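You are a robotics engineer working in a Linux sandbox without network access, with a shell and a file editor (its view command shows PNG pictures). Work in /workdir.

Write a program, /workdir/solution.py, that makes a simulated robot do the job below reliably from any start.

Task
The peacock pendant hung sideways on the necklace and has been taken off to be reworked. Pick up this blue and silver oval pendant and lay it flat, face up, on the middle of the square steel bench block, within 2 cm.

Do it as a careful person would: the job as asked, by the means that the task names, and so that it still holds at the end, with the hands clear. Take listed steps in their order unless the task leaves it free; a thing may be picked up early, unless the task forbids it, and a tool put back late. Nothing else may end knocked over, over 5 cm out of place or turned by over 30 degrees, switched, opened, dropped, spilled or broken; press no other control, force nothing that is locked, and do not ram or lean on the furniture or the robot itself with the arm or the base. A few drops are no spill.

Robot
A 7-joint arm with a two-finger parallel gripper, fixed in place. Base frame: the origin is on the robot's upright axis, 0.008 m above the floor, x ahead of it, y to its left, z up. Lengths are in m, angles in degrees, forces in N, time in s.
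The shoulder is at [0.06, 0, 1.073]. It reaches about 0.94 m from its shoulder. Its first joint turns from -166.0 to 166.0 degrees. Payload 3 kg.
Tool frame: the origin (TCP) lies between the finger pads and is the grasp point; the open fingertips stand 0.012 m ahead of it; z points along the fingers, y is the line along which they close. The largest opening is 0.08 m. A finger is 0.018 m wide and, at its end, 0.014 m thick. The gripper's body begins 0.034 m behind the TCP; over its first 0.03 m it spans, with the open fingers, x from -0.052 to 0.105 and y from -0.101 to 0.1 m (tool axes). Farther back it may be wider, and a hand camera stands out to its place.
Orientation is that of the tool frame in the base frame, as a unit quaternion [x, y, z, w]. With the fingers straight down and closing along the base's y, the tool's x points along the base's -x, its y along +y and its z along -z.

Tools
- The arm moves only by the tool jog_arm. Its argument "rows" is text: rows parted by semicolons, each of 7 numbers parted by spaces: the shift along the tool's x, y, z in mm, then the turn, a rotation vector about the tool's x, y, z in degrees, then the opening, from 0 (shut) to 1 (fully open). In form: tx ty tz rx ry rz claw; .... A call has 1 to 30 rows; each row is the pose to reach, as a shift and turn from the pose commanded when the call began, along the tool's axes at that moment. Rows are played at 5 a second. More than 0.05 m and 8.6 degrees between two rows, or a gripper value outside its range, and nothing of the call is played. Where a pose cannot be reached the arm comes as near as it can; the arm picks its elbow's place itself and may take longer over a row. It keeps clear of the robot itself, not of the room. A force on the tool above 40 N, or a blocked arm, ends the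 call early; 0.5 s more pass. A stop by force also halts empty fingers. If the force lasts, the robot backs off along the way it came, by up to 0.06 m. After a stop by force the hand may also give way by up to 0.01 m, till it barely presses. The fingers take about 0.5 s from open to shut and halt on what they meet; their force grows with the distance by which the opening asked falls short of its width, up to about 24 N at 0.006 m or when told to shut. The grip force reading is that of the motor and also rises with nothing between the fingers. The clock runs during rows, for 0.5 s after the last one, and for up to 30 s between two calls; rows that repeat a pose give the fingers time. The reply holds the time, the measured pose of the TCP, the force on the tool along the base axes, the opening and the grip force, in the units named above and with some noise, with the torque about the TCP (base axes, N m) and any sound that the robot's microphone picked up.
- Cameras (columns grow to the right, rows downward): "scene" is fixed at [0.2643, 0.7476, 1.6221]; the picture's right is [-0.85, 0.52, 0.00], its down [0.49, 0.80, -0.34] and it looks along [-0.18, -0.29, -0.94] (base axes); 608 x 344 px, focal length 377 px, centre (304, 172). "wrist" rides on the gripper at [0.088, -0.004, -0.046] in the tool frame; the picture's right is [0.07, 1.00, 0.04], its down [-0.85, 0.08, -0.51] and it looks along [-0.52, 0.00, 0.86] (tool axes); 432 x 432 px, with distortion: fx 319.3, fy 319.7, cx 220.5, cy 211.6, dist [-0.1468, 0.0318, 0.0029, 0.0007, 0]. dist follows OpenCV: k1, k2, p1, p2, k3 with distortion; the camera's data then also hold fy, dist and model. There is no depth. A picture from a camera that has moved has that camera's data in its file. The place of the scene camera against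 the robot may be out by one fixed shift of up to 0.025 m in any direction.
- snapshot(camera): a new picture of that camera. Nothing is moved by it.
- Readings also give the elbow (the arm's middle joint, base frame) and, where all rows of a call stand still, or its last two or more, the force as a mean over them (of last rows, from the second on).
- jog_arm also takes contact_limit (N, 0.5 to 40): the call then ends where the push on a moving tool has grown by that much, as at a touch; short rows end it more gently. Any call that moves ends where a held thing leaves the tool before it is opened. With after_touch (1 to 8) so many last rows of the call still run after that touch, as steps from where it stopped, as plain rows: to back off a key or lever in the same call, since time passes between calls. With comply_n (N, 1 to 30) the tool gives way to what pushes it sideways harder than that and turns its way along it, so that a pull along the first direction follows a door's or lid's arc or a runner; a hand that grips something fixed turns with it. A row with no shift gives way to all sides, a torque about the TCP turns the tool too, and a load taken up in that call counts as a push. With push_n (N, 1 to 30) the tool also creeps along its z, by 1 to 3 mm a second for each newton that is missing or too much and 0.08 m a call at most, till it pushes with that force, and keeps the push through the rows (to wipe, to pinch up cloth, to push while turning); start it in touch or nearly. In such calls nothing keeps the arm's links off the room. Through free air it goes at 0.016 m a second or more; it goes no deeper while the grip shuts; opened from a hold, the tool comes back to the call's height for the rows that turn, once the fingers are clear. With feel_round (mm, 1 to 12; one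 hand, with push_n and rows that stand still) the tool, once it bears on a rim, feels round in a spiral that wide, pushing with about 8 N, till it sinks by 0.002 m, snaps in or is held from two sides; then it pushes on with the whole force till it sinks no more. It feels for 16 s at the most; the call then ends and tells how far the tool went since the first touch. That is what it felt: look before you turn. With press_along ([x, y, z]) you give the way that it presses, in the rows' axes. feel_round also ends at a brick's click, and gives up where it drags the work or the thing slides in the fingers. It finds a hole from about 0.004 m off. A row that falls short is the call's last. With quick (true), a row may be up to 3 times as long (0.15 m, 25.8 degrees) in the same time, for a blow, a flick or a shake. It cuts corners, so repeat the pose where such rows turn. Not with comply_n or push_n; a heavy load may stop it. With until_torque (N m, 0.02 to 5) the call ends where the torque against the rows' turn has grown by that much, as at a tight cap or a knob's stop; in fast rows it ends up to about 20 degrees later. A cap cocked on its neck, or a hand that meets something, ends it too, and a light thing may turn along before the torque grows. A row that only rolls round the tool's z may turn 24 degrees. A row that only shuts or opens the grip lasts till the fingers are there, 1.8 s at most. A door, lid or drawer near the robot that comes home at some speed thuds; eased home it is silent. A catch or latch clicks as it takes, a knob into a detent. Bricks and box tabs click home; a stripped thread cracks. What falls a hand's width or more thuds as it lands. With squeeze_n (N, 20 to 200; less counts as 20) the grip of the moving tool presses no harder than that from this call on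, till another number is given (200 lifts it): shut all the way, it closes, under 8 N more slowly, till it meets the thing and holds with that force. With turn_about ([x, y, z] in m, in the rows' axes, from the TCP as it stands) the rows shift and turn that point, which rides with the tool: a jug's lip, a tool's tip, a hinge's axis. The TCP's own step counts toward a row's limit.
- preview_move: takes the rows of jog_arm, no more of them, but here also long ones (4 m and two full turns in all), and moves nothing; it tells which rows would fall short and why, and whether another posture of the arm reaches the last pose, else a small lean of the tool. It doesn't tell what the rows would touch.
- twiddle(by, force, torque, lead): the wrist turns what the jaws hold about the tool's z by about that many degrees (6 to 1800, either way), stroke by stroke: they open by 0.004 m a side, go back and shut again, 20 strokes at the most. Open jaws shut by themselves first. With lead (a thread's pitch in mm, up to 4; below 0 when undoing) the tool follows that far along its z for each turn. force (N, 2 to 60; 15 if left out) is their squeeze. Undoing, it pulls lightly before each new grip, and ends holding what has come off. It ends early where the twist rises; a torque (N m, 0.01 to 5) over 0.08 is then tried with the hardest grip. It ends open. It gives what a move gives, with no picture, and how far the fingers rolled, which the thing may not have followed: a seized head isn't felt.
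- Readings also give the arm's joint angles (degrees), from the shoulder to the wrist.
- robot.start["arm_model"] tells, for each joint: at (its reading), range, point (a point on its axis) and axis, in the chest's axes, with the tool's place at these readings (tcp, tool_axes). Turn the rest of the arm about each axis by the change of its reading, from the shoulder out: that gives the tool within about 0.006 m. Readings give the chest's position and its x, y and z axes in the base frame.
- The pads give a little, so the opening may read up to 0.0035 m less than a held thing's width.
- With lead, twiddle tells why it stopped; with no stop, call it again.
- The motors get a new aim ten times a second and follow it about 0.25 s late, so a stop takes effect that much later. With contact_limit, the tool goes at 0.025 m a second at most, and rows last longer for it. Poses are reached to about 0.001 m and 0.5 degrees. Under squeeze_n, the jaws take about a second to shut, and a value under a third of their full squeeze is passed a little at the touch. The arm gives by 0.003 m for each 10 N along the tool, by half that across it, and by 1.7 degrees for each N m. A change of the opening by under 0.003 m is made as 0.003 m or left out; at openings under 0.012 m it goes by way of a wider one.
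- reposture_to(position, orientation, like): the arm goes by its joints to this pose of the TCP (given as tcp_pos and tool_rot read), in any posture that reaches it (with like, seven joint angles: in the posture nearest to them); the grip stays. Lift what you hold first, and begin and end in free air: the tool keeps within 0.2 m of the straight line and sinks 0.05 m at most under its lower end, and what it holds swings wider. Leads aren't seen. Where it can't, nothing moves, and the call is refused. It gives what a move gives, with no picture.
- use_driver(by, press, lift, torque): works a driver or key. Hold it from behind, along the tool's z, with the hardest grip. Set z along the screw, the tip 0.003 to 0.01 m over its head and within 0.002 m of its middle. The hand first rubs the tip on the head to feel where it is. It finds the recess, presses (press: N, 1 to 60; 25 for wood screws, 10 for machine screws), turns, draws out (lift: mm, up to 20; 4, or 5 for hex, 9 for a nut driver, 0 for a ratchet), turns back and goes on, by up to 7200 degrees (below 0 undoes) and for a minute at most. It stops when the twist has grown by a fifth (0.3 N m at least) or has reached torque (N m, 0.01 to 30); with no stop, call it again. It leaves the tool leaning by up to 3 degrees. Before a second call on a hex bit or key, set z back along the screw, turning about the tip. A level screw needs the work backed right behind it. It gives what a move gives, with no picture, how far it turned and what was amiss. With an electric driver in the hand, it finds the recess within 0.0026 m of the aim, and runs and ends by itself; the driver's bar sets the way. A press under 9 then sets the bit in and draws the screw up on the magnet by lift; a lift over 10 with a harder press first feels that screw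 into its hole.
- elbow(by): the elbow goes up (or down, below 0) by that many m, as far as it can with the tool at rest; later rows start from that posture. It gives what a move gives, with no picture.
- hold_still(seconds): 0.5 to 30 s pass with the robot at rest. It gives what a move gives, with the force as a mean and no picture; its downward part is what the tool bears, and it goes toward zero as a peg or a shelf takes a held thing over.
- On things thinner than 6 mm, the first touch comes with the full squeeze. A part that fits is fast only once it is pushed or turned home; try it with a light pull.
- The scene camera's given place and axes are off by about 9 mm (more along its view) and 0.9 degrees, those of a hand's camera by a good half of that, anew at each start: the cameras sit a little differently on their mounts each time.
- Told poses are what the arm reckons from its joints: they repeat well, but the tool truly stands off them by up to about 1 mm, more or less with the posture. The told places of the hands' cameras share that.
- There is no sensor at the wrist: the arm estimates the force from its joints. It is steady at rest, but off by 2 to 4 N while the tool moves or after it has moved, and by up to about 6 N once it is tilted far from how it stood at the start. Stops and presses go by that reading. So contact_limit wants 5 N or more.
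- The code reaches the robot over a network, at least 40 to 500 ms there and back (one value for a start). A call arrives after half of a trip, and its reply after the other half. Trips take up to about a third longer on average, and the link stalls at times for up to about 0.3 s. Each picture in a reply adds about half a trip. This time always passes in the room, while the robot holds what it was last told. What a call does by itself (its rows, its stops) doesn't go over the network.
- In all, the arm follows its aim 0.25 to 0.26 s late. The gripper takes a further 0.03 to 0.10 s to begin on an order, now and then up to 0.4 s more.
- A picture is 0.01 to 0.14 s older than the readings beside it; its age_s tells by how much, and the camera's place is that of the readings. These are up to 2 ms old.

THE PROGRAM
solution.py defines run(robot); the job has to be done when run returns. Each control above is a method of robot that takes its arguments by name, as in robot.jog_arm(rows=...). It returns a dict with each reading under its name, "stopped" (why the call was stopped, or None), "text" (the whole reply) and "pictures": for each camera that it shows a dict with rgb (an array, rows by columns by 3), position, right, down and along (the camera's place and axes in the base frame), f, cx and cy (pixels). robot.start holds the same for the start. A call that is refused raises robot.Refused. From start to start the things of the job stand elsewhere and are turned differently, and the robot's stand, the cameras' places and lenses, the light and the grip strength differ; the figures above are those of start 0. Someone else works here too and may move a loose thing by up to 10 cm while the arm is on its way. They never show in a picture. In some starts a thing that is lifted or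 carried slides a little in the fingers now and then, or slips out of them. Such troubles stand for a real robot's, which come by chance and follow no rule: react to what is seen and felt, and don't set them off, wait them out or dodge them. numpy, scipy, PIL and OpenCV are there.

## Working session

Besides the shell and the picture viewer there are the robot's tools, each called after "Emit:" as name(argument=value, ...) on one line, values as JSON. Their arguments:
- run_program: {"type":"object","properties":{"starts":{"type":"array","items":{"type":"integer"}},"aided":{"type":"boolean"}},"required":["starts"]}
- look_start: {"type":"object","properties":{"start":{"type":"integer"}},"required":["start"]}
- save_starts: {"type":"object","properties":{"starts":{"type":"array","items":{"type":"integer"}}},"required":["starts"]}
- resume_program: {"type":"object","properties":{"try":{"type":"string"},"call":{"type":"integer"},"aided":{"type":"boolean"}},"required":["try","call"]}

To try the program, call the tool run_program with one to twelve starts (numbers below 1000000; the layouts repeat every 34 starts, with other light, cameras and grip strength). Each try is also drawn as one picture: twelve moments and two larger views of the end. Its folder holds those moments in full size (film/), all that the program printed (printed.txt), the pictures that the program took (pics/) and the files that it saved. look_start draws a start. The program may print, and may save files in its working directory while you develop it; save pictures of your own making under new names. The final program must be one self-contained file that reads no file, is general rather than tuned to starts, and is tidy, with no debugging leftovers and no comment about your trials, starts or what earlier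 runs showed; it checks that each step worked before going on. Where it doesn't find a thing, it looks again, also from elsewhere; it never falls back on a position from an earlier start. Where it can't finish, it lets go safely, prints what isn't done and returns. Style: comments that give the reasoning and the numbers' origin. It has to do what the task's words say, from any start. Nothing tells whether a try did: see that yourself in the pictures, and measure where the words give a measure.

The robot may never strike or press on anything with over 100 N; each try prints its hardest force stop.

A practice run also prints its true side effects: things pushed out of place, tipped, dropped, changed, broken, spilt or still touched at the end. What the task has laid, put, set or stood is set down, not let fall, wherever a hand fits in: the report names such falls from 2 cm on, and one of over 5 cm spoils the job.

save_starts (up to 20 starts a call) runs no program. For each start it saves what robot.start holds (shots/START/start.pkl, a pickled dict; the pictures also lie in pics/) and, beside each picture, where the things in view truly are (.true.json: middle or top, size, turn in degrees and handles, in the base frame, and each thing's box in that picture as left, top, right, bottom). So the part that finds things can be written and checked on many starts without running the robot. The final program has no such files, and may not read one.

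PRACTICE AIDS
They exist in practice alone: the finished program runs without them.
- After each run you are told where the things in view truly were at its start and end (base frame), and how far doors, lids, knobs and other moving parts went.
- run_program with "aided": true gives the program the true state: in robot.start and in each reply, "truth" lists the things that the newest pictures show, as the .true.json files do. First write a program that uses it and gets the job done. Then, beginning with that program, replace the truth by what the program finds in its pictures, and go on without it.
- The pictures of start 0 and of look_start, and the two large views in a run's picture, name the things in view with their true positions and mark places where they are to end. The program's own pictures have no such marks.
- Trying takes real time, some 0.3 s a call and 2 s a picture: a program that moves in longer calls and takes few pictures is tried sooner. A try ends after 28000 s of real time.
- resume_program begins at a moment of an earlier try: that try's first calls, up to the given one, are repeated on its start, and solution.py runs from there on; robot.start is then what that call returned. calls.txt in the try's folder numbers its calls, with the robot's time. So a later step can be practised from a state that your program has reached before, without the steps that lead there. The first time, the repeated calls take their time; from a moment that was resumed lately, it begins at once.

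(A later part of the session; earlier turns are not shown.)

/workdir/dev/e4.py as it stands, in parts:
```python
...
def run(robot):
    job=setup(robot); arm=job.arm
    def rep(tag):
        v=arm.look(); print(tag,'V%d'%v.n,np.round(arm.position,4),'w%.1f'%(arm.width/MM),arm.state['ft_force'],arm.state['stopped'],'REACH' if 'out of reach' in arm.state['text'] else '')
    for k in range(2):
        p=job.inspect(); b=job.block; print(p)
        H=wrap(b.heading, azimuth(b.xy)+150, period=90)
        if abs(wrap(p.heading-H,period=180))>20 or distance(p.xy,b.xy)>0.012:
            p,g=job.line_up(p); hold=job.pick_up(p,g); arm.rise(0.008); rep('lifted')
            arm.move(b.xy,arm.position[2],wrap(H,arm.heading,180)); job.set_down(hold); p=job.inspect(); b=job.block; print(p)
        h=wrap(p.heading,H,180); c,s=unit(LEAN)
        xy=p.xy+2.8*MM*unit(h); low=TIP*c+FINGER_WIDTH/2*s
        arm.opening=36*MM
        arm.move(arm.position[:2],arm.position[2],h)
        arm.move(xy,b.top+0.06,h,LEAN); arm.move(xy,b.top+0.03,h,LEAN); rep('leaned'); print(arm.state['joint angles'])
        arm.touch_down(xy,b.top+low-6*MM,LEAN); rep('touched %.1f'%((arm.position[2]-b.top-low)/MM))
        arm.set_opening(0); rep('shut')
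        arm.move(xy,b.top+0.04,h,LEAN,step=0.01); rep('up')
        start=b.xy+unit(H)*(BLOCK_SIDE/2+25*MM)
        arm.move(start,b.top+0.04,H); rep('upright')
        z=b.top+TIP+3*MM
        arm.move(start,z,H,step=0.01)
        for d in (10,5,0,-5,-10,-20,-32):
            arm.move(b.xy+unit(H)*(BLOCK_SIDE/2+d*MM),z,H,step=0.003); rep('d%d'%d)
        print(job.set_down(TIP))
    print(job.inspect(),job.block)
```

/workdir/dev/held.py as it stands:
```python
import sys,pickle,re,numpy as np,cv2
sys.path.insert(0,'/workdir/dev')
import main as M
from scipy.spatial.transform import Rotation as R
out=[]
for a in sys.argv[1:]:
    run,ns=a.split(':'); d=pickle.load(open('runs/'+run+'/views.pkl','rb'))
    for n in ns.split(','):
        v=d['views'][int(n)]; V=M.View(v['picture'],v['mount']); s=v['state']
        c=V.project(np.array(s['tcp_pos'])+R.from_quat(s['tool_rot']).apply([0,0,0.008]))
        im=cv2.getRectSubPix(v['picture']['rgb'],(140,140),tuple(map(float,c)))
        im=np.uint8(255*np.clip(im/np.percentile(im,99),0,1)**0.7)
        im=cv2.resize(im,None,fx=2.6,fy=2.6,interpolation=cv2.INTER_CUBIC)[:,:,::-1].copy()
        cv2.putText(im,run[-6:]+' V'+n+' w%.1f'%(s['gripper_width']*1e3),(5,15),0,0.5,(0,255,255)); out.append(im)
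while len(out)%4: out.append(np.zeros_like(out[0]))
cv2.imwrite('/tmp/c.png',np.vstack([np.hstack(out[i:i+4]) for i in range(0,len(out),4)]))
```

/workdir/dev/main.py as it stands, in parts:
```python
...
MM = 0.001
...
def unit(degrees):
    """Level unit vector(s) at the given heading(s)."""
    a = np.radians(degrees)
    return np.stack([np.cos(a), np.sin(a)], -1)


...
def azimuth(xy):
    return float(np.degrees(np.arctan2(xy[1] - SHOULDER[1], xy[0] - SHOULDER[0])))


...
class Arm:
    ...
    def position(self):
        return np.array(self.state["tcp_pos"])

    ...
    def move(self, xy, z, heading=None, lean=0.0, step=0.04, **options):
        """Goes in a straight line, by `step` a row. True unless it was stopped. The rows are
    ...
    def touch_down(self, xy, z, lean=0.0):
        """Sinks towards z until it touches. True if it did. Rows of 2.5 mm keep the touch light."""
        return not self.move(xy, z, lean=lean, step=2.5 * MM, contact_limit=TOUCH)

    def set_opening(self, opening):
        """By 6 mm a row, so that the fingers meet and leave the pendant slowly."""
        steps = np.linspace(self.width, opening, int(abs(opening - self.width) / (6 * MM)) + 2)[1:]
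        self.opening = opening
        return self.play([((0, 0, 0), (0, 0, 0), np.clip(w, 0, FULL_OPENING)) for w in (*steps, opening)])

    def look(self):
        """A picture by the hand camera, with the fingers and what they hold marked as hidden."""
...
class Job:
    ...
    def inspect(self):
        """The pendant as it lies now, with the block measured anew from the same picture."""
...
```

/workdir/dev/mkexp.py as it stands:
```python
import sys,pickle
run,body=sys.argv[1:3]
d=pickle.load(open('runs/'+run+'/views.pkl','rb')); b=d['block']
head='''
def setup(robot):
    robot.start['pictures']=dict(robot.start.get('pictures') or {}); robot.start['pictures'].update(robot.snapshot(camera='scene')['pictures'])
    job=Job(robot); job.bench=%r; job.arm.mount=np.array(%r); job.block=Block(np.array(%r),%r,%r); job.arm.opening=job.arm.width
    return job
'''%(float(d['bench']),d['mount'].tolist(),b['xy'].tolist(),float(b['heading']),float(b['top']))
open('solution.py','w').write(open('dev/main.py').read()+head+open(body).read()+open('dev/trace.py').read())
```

Emit:
resume_program(try="011_start109", call=41)

```text
start 109: the program crashed; ended at 116 s after 54 calls; force stops 0; side effects: none; picture: runs/016_start109/film.png
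truly, at the start (base frame, m): peacock pendant middle [0.321, 0.624, 0.775], turned 43.0 degrees; bench block face top [0.485, 0.621, 0.788], turned -34.0 degrees; turquoise bead middle [0.527, 0.554, 0.773], turned 4.0 degrees; steel bench block middle [0.485, 0.621, 0.779], turned -28.0 degrees; copper disc middle [0.4, 0.661, 0.77], turned -70.0 degrees; copper disc middle [0.426, 0.672, 0.77], turned -54.0 degrees; flat-nose pliers middle [0.648, 0.466, 0.774], turned -31.0 degrees; carnelian bead middle [0.612, 0.545, 0.773], turned -1.0 degrees; flat-nose pliers handle middle [0.659, 0.5, 0.774], turned to -0.0 degrees (shut 17.0, open 0.0); copper disc middle [0.542, 0.659, 0.77], turned -95.0 degrees; chain-nose pliers middle [0.691, 0.257, 0.774], turned -1.0 degrees; chain-nose pliers handle middle [0.682, 0.295, 0.774], turned to -0.0 degrees (shut 17.0, open 0.0)
truly, at the end (base frame, m): peacock pendant middle [0.518, 0.629, 0.794], turned -88.0 degrees; bench block face top [0.485, 0.621, 0.788], turned -34.0 degrees; steel bench block middle [0.485, 0.621, 0.779], turned -28.0 degrees; copper disc middle [0.542, 0.659, 0.77], turned -95.0 degrees; turquoise bead middle [0.527, 0.554, 0.773], turned 4.0 degrees; digital caliper middle [0.541, 0.715, 0.774], turned -18.0 degrees; caliper slide middle [0.518, 0.736, 0.776], slid to 0.022 (shut 0.0, open 0.1); copper disc middle [0.426, 0.672, 0.77], turned -54.0 degrees; carnelian bead middle [0.612, 0.545, 0.773], turned -1.0 degrees; copper disc middle [0.4, 0.661, 0.77], turned -70.0 degrees; tiger eye bead middle [0.747, 0.631, 0.779], turned 36.0 degrees; chasing hammer middle [0.352, 0.807, 0.782], turned 27.0 degrees; tiger eye bead middle [0.777, 0.624, 0.779], turned 130.0 degrees; bead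 organiser box middle [0.787, 0.629, 0.783], turned -11.0 degrees; stone bead link middle [0.803, 0.579, 0.777], turned -1.0 degrees; stone bead link middle [0.806, 0.595, 0.777], turned -26.0 degrees
truly, parts that move: flat-nose pliers handle turns from 17 (shut) to 0 (open) degrees: -0 at the start, -0 to -0 on the way, -0 at the end; chain-nose pliers handle turns from 17 (shut) to 0 (open) degrees: -0 at the start, -0 to -0 on the way, -0 at the end; caliper slide slides from 0 (shut) to 100 (open) mm: 22 at the start, 22 to 22 on the way, 22 at the end
Pendant(xy=array([0.4837, 0.6249]), ground=0.7895449983011669, heading=np.float64(138.22136971401216), outline=np.float64(0.548903314245187), blue=np.float64(0.8963083604777415))
lifted V3 [0.4833 0.6252 0.8086] w19.8 [-0.9, -0.5, -0.5] None 
Pendant(xy=array([0.4804, 0.6247]), ground=0.7895449983011669, heading=np.float64(52.490233100122), outline=np.float64(0.5213126618343562), blue=np.float64(0.4919093851132686))
leaned V5 [0.4794 0.6227 0.8192] w37.1 [-1.1, -0.8, 0.3] None 
[80.8, 60.0, -37.7, 98.9, -32.1, -28.5, -121.9]
touched -0.7 V6 [0.4788 0.623  0.8035] w37.1 [-0.5, 1.0, 1.0] stopped in row 9: the force on the tool changed by as much as was asked; the commanded pose now lies on the row's line, as far along as the tool got 
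shut V7 [0.4788 0.623  0.8035] w19.8 [-0.3, 1.0, 0.5] None 
up V8 [0.4785 0.6217 0.8299] w19.8 [-0.7, -0.9, 0.4] None 
upright V9 [0.4665 0.5948 0.83  ] w0.0 [-1.3, 0.8, 1.5] stopped in row 4: the held thing left the tool; the commanded pose is now the measured one 
d10 V10 [0.4645 0.5827 0.8046] w0.0 [0.1, -0.4, 0.6] None 
d5 V11 [0.4658 0.5873 0.8046] w0.0 [0.1, -1.1, 1.2] None 
d0 V12 [0.4698 0.5917 0.8044] w0.0 [-0.8, -1.9, 1.2] None 
d-5 V13 [0.4707 0.5959 0.8045] w0.0 [1.0, -1.9, 1.4] None 
d-10 V14 [0.4741 0.6003 0.8044] w0.0 [-0.6, -1.5, 0.0] None 
d-20 V15 [0.4791 0.6094 0.8046] w0.0 [-1.2, -2.1, 0.7] None 
d-32 V16 [0.4853 0.6186 0.8053] w0.0 [-0.7, -1.6, 1.8] None 
True
Pendant(xy=array([0.5185, 0.6293]), ground=0.7895449983011669, heading=np.float64(1.6745714915036665), outline=np.float64(0.46829495550146616), blue=np.float64(0.3018358531317495))
Traceback (most recent call last):
  File "solution.py", line 905, in run
    try: _run(robot)
         ~~~~^^^^^^^
  File "solution.py", line 856, in run
    p,g=job.line_up(p); hold=job.pick_up(p,g); arm.rise(0.008); rep('lifted')
    ^^^
TypeError: cannot unpack non-iterable NoneType object
```

```bash
cd /workdir && python dev/held.py 016_start109:2,3,5,6,7,8,9,10; grep -v '^look' runs/016_start109/log.txt | sed -n '7,20p;42,70p' | cut -c1-140
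```

```text
play (4) -> True t58.5 [0.4836, 0.6253, 0.8348] h140 w0.0368 F[1.0, -1.2, 1.5]  
pendant_in (,V2) -> Pendant([0.4825 0.6266],0.7895,131.8,0.4087,0.6723) 
play (17) -> False t62.5 [0.4841, 0.6258, 0.8016] h140 w0.0368 F[1.0, -1.3, 2.3] stopped in row 16: the force on the tool changed by as much
play (8) -> True t64.9 [0.4838, 0.6257, 0.8017] h140 w0.0198 F[0.4, -1.8, 1.0]  
pick_up  -> 0.0121 
play (1) -> True t65.7 [0.4833, 0.6252, 0.8086] h140 w0.0198 F[-0.9, -0.5, -0.5]  
play (12) -> True t68.7 [0.4844, 0.6201, 0.8095] h60 w0.0198 F[0.1, -0.4, 0.9]  
play (7) -> False t70.6 [0.4849, 0.6216, 0.8015] h60 w0.0102 F[-0.8, -1.5, 3.2] stopped in row 7: the force on the tool changed by as much a
play (1) -> True t71.4 [0.4847, 0.6215, 0.8027] h60 w0.0102 F[-0.3, -1.8, 0.8]  
play (5) -> True t73.3 [0.4847, 0.6216, 0.8028] h60 w0.0342 F[-0.4, -1.7, 0.9]  
set_down  -> True 
play (3) -> True t74.5 [0.4846, 0.6217, 0.8595] h60 w0.0342 F[-0.4, -1.0, -0.4]  
play (3) -> True t75.6 [0.4845, 0.6211, 0.9101] h60 w0.0342 F[-1.2, -2.0, 1.0]  
block_in (,V4) -> Block([0.4851 0.6192],60,0.7895) 
play (3) -> True t111.4 [0.4854, 0.6185, 0.8604] h240 w0.0339 F[0.7, -0.4, 1.1]  
play (3) -> True t112.5 [0.4858, 0.6191, 0.9094] h240 w0.0339 F[-0.3, -1.0, 0.7]  
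block_in (,V17) -> Block([0.4811 0.62  ],68,0.7895) 
pendant_in (,V17) -> Pendant([0.5185 0.6293],0.7895,1.675,0.4683,0.3018) 
play (9) -> True t116.1 [0.5184, 0.6287, 0.8791] h181 w0.0339 F[-0.6, -1.9, 0.9]  
pendant_in (,V18) -> None 
```

View /tmp/c.png

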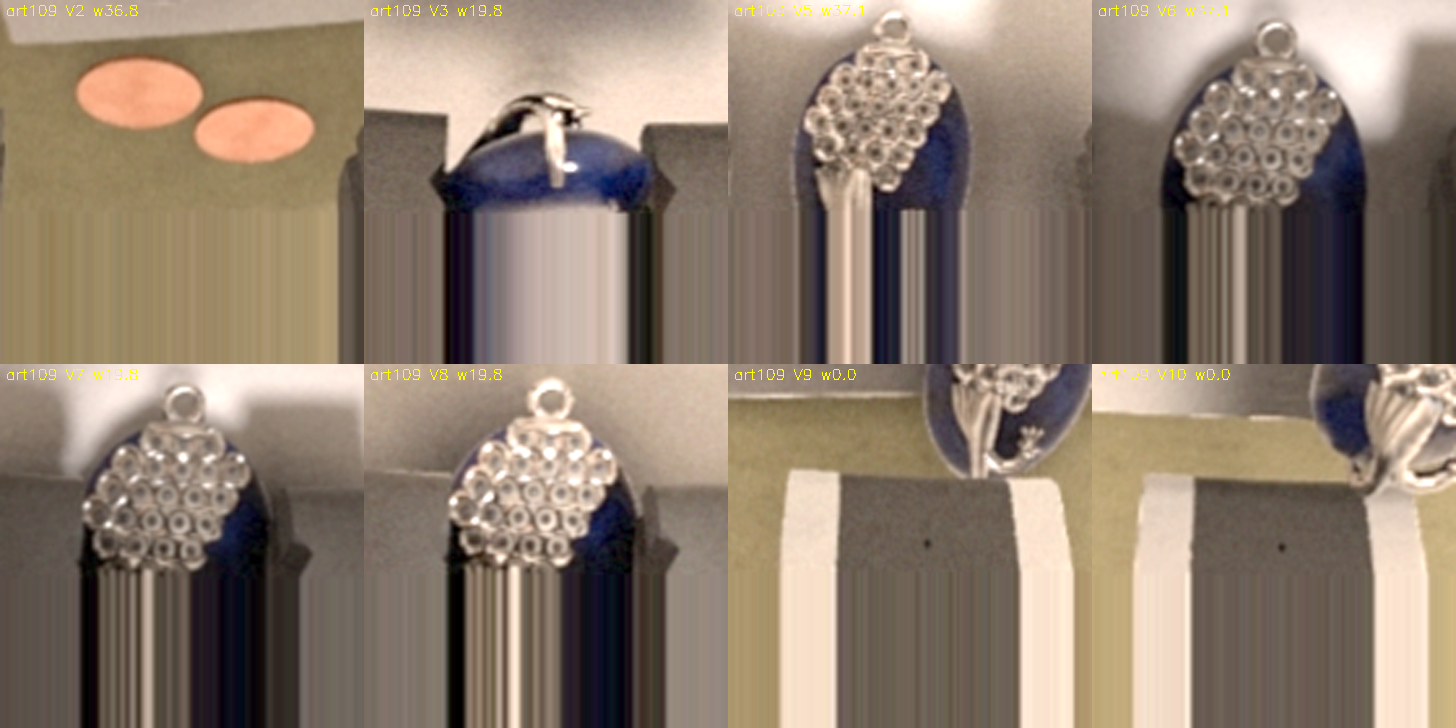

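```bash
cd /workdir && sed -i 's/azimuth(b.xy)+150/azimuth(b.xy)+135/; s/,arm.state\[.stopped.\],/,(arm.state["stopped"] or "")[:45],/' dev/e4.py && python dev/mkexp.py 011_start118 dev/e4.py
```

```text
(no output)
```

Emit:
resume_program(try="011_start118", call=32)

```text
start 118: the program ran to its end; ended at 181 s after 103 calls; force stops 0; side effects: bench block was pushed out of place; copper disc was pushed out of place; picture: runs/017_start118/film.png
truly, at the start (base frame, m): peacock pendant middle [0.394, 0.417, 0.769], turned -180.0 degrees; bench block face top [0.266, 0.711, 0.782], turned -47.0 degrees; steel bench block middle [0.266, 0.711, 0.773], turned -41.0 degrees; flat-nose pliers handle middle [0.359, 0.633, 0.768], turned to -0.0 degrees (shut 17.0, open 0.0); flat-nose pliers middle [0.387, 0.608, 0.768], turned 36.0 degrees; turquoise bead middle [0.335, 0.698, 0.767], turned -22.0 degrees; copper disc middle [0.182, 0.831, 0.764], turned -37.0 degrees; copper disc middle [0.299, 0.776, 0.764], turned -67.0 degrees
truly, at the end (base frame, m): peacock pendant middle [0.289, 0.74, 0.769], turned 153.0 degrees; bench block face top [0.322, 0.779, 0.782], turned -48.0 degrees; steel bench block middle [0.322, 0.779, 0.773], turned -42.0 degrees; turquoise bead middle [0.335, 0.698, 0.767], turned -22.0 degrees; copper disc middle [0.34, 0.822, 0.764], turned -69.0 degrees; flat-nose pliers handle middle [0.359, 0.633, 0.768], turned to -0.0 degrees (shut 17.0, open 0.0); caliper slide middle [0.313, 0.873, 0.77], slid to 0.022 (shut 0.0, open 0.1); digital caliper middle [0.341, 0.86, 0.768], turned -1.0 degrees; copper disc middle [0.182, 0.831, 0.764], turned -37.0 degrees; flat-nose pliers middle [0.387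, 0.608, 0.768], turned 36.0 degrees; tiger eye bead middle [0.5, 0.762, 0.773], turned 42.0 degrees; chasing hammer middle [0.186, 0.847, 0.776], turned 89.0 degrees; tiger eye bead middle [0.518, 0.775, 0.773], turned 89.0 degrees; tiger eye bead middle [0.531, 0.758, 0.773], turned 136.0 degrees; lapis bead middle [0.519, 0.817, 0.772], turned 89.0 degrees; bead box lid middle [0.547, 0.834, 0.855], turned to 93.4 degrees (shut 0.0, open 105.0)
truly, parts that move: flat-nose pliers handle turns from 17 (shut) to 0 (open) degrees: -0 at the start, -0 to -0 on the way, -0 at the end; chain-nose pliers handle turns from 17 (shut) to 0 (open) degrees: -0 at the start, -0 to -0 on the way, -0 at the end; caliper slide slides from 0 (shut) to 100 (open) mm: 22 at the start, 22 to 22 on the way, 22 at the end; bead box lid turns from 0 (shut) to 105 (open) degrees: 93.4 at the start, 93.4 to 93.4 on the way, 93.4 at the end
p.float64(0.24145415084102007))
lifted V3 [0.2635 0.7093 0.8009] w20.6 [1.1, -0.4, -0.7]  
Pendant(xy=array([0.2654, 0.7091]), ground=0.7817332759474199, heading=np.float64(47.822419415566365), outline=np.float64(0.6748658138532093), blue=np.float64(0.2763300760043431))
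leaned V5 [0.2624 0.7079 0.8119] w36.6 [-0.6, -2.2, -1.4]  
[101.2, 54.7, -36.4, 90.2, -99.4, 1.5, -39.9]
touched -0.0 V6 [0.264  0.7075 0.7963] w36.6 [-0.7, -1.6, -0.9] stopped in row 9: the force on the tool chang 
shut V7 [0.2636 0.7067 0.7965] w20.0 [-1.5, -2.9, 0.1]  
up V8 [0.2633 0.7073 0.8213] w20.0 [-0.3, -1.1, -1.2]  
upright V9 [0.2248 0.6676 0.8223] w20.0 [1.7, 0.2, -1.5]  
d10 V10 [0.2348 0.6787 0.7972] w20.0 [1.5, -1.8, -1.3]  
d5 V11 [0.2382 0.6824 0.7963] w20.0 [0.9, -1.6, -2.2]  
d0 V12 [0.2415 0.6864 0.7969] w20.0 [0.9, -2.1, -1.6]  
d-5 V13 [0.2448 0.6906 0.7966] w20.0 [0.8, -0.6, -2.1]  
d-10 V14 [0.2476 0.6934 0.7964] w20.0 [1.1, -1.8, -1.7]  
d-20 V15 [0.2559 0.7015 0.797 ] w20.0 [0.0, -1.2, -0.8]  
d-32 V16 [0.2621 0.7098 0.7967] w20.0 [0.3, -2.8, -0.3]  
True
Pendant(xy=array([0.2518, 0.6967]), ground=0.7627332759474199, heading=np.float64(54.16730432002625), outline=np.float64(0.38690977971385526), blue=np.float64(0.3182308522114347))
lifted V22 [0.2524 0.6971 0.7824] w20.0 [1.2, -0.9, -3.4]  
Pendant(xy=array([0.2883, 0.7395]), ground=0.7627332759474199, heading=np.float64(62.86895089264658), outline=np.float64(0.6581146783773157), blue=np.float64(0.3243096913914456))
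leaned V24 [0.2871 0.7376 0.8117] w34.2 [-1.3, -1.7, -0.5]  
[102.6, 66.8, -47.0, 91.0, -41.1, -23.8, -99.2]
touched -5.8 V25 [0.2876 0.737  0.7905] w34.2 [-0.1, -1.1, -1.5]  
shut V26 [0.2876 0.7371 0.7906] w0.0 [-0.2, -1.1, -1.4]  
up V27 [0.2866 0.7368 0.8215] w0.0 [-0.9, -1.9, -1.3]  
upright V28 [0.2808 0.7356 0.8217] w0.0 [0.6, -0.1, -1.9]  
d10 V29 [0.2911 0.746  0.7966] w0.0 [0.8, 0.3, -0.6]  
d5 V30 [0.2936 0.7498 0.7966] w0.0 [1.9, -1.1, -1.4]  
d0 V31 [0.298  0.7542 0.797 ] w0.0 [0.6, -0.9, -1.2]  
d-5 V32 [0.301  0.7575 0.7961] w0.0 [0.5, -0.5, -1.6]  
d-10 V33 [0.3047 0.7624 0.7978] w0.0 [0.3, -0.5, -0.8]  
d-20 V34 [0.3076 0.7634 0.7965] w0.0 [0.9, -1.0, -1.7]  REACH
d-32 V35 [0.309  0.764  0.7969] w0.0 [1.5, -0.3, -2.2]  REACH
False
Pendant(xy=array([0.2873, 0.7368]), ground=0.7627332759474199, heading=np.float64(86.8849258198013), outline=np.float64(0.3741304597157362), blue=np.float64(0.2905844155844156)) Block(xy=array([0.3215, 0.7789]), heading=np.int64(48), top=0.7817332759474199)
```

```bash
cd /workdir && cat > dev/e5.py <<'EOF'
LEAN=50
def run(robot):
    job=setup(robot); arm=job.arm
    def rep(tag):
        v=arm.look(); print(tag,'V%d'%v.n,np.round(arm.position,4),'w%.1f'%(arm.width/MM),arm.state['ft_force'],(arm.state['stopped'] or '')[:45],'REACH' if 'out of reach' in arm.state['text'] else '')
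    b=job.block; arm.opening=0
    h=azimuth(b.xy); L=-30
    xy=b.xy+unit(h)*12*MM
    arm.move(xy,b.top+0.045,h,0); arm.move(xy,b.top+0.035,h,L); rep('leaned'); print(arm.state['joint angles'])
    arm.touch_down(xy,b.top+0.017,L); z=arm.position[2]; rep('touch %.1f'%((z-b.top)/MM))
    for d,dz in ((0,2),(4,3),(8,3),(12,4),(16,5)):
        arm.move(xy-unit(h)*d*MM,z-dz*MM,h,L,step=0.002); rep('d%d'%d)
    arm.set_opening(0.034); rep('open')
    arm.move(arm.position[:2],b.top+0.07,h,L)
    print(job.inspect(),job.block)
EOF
python dev/mkexp.py 011_start118 dev/e5.py; grep -n "V8" runs/017_start118/log.txt; grep -E "^(play|look)" runs/017_start118/log.txt | grep -n V8; sed -n '55,66p' runs/017_start118/calls.txt;  grep -B1 "> V8" runs/017_start118/log.txt | cut -c1-80
```

```text
37:look  -> V8 
28:look  -> V8 
55 86.0 s snapshot
56 88.5 s jog_arm
57 88.7 s snapshot
58 91.7 s jog_arm
59 91.8 s snapshot
60 93.3 s jog_arm
61 93.5 s snapshot
62 95.8 s jog_arm
63 95.9 s snapshot
64 97.5 s jog_arm
65 99.4 s jog_arm
66 99.5 s snapshot
play (4) -> True t93.3 [0.2633, 0.7073, 0.8213] h228 w0.0200 F[-0.3, -1.1, -1.2]
look  -> V8 
```

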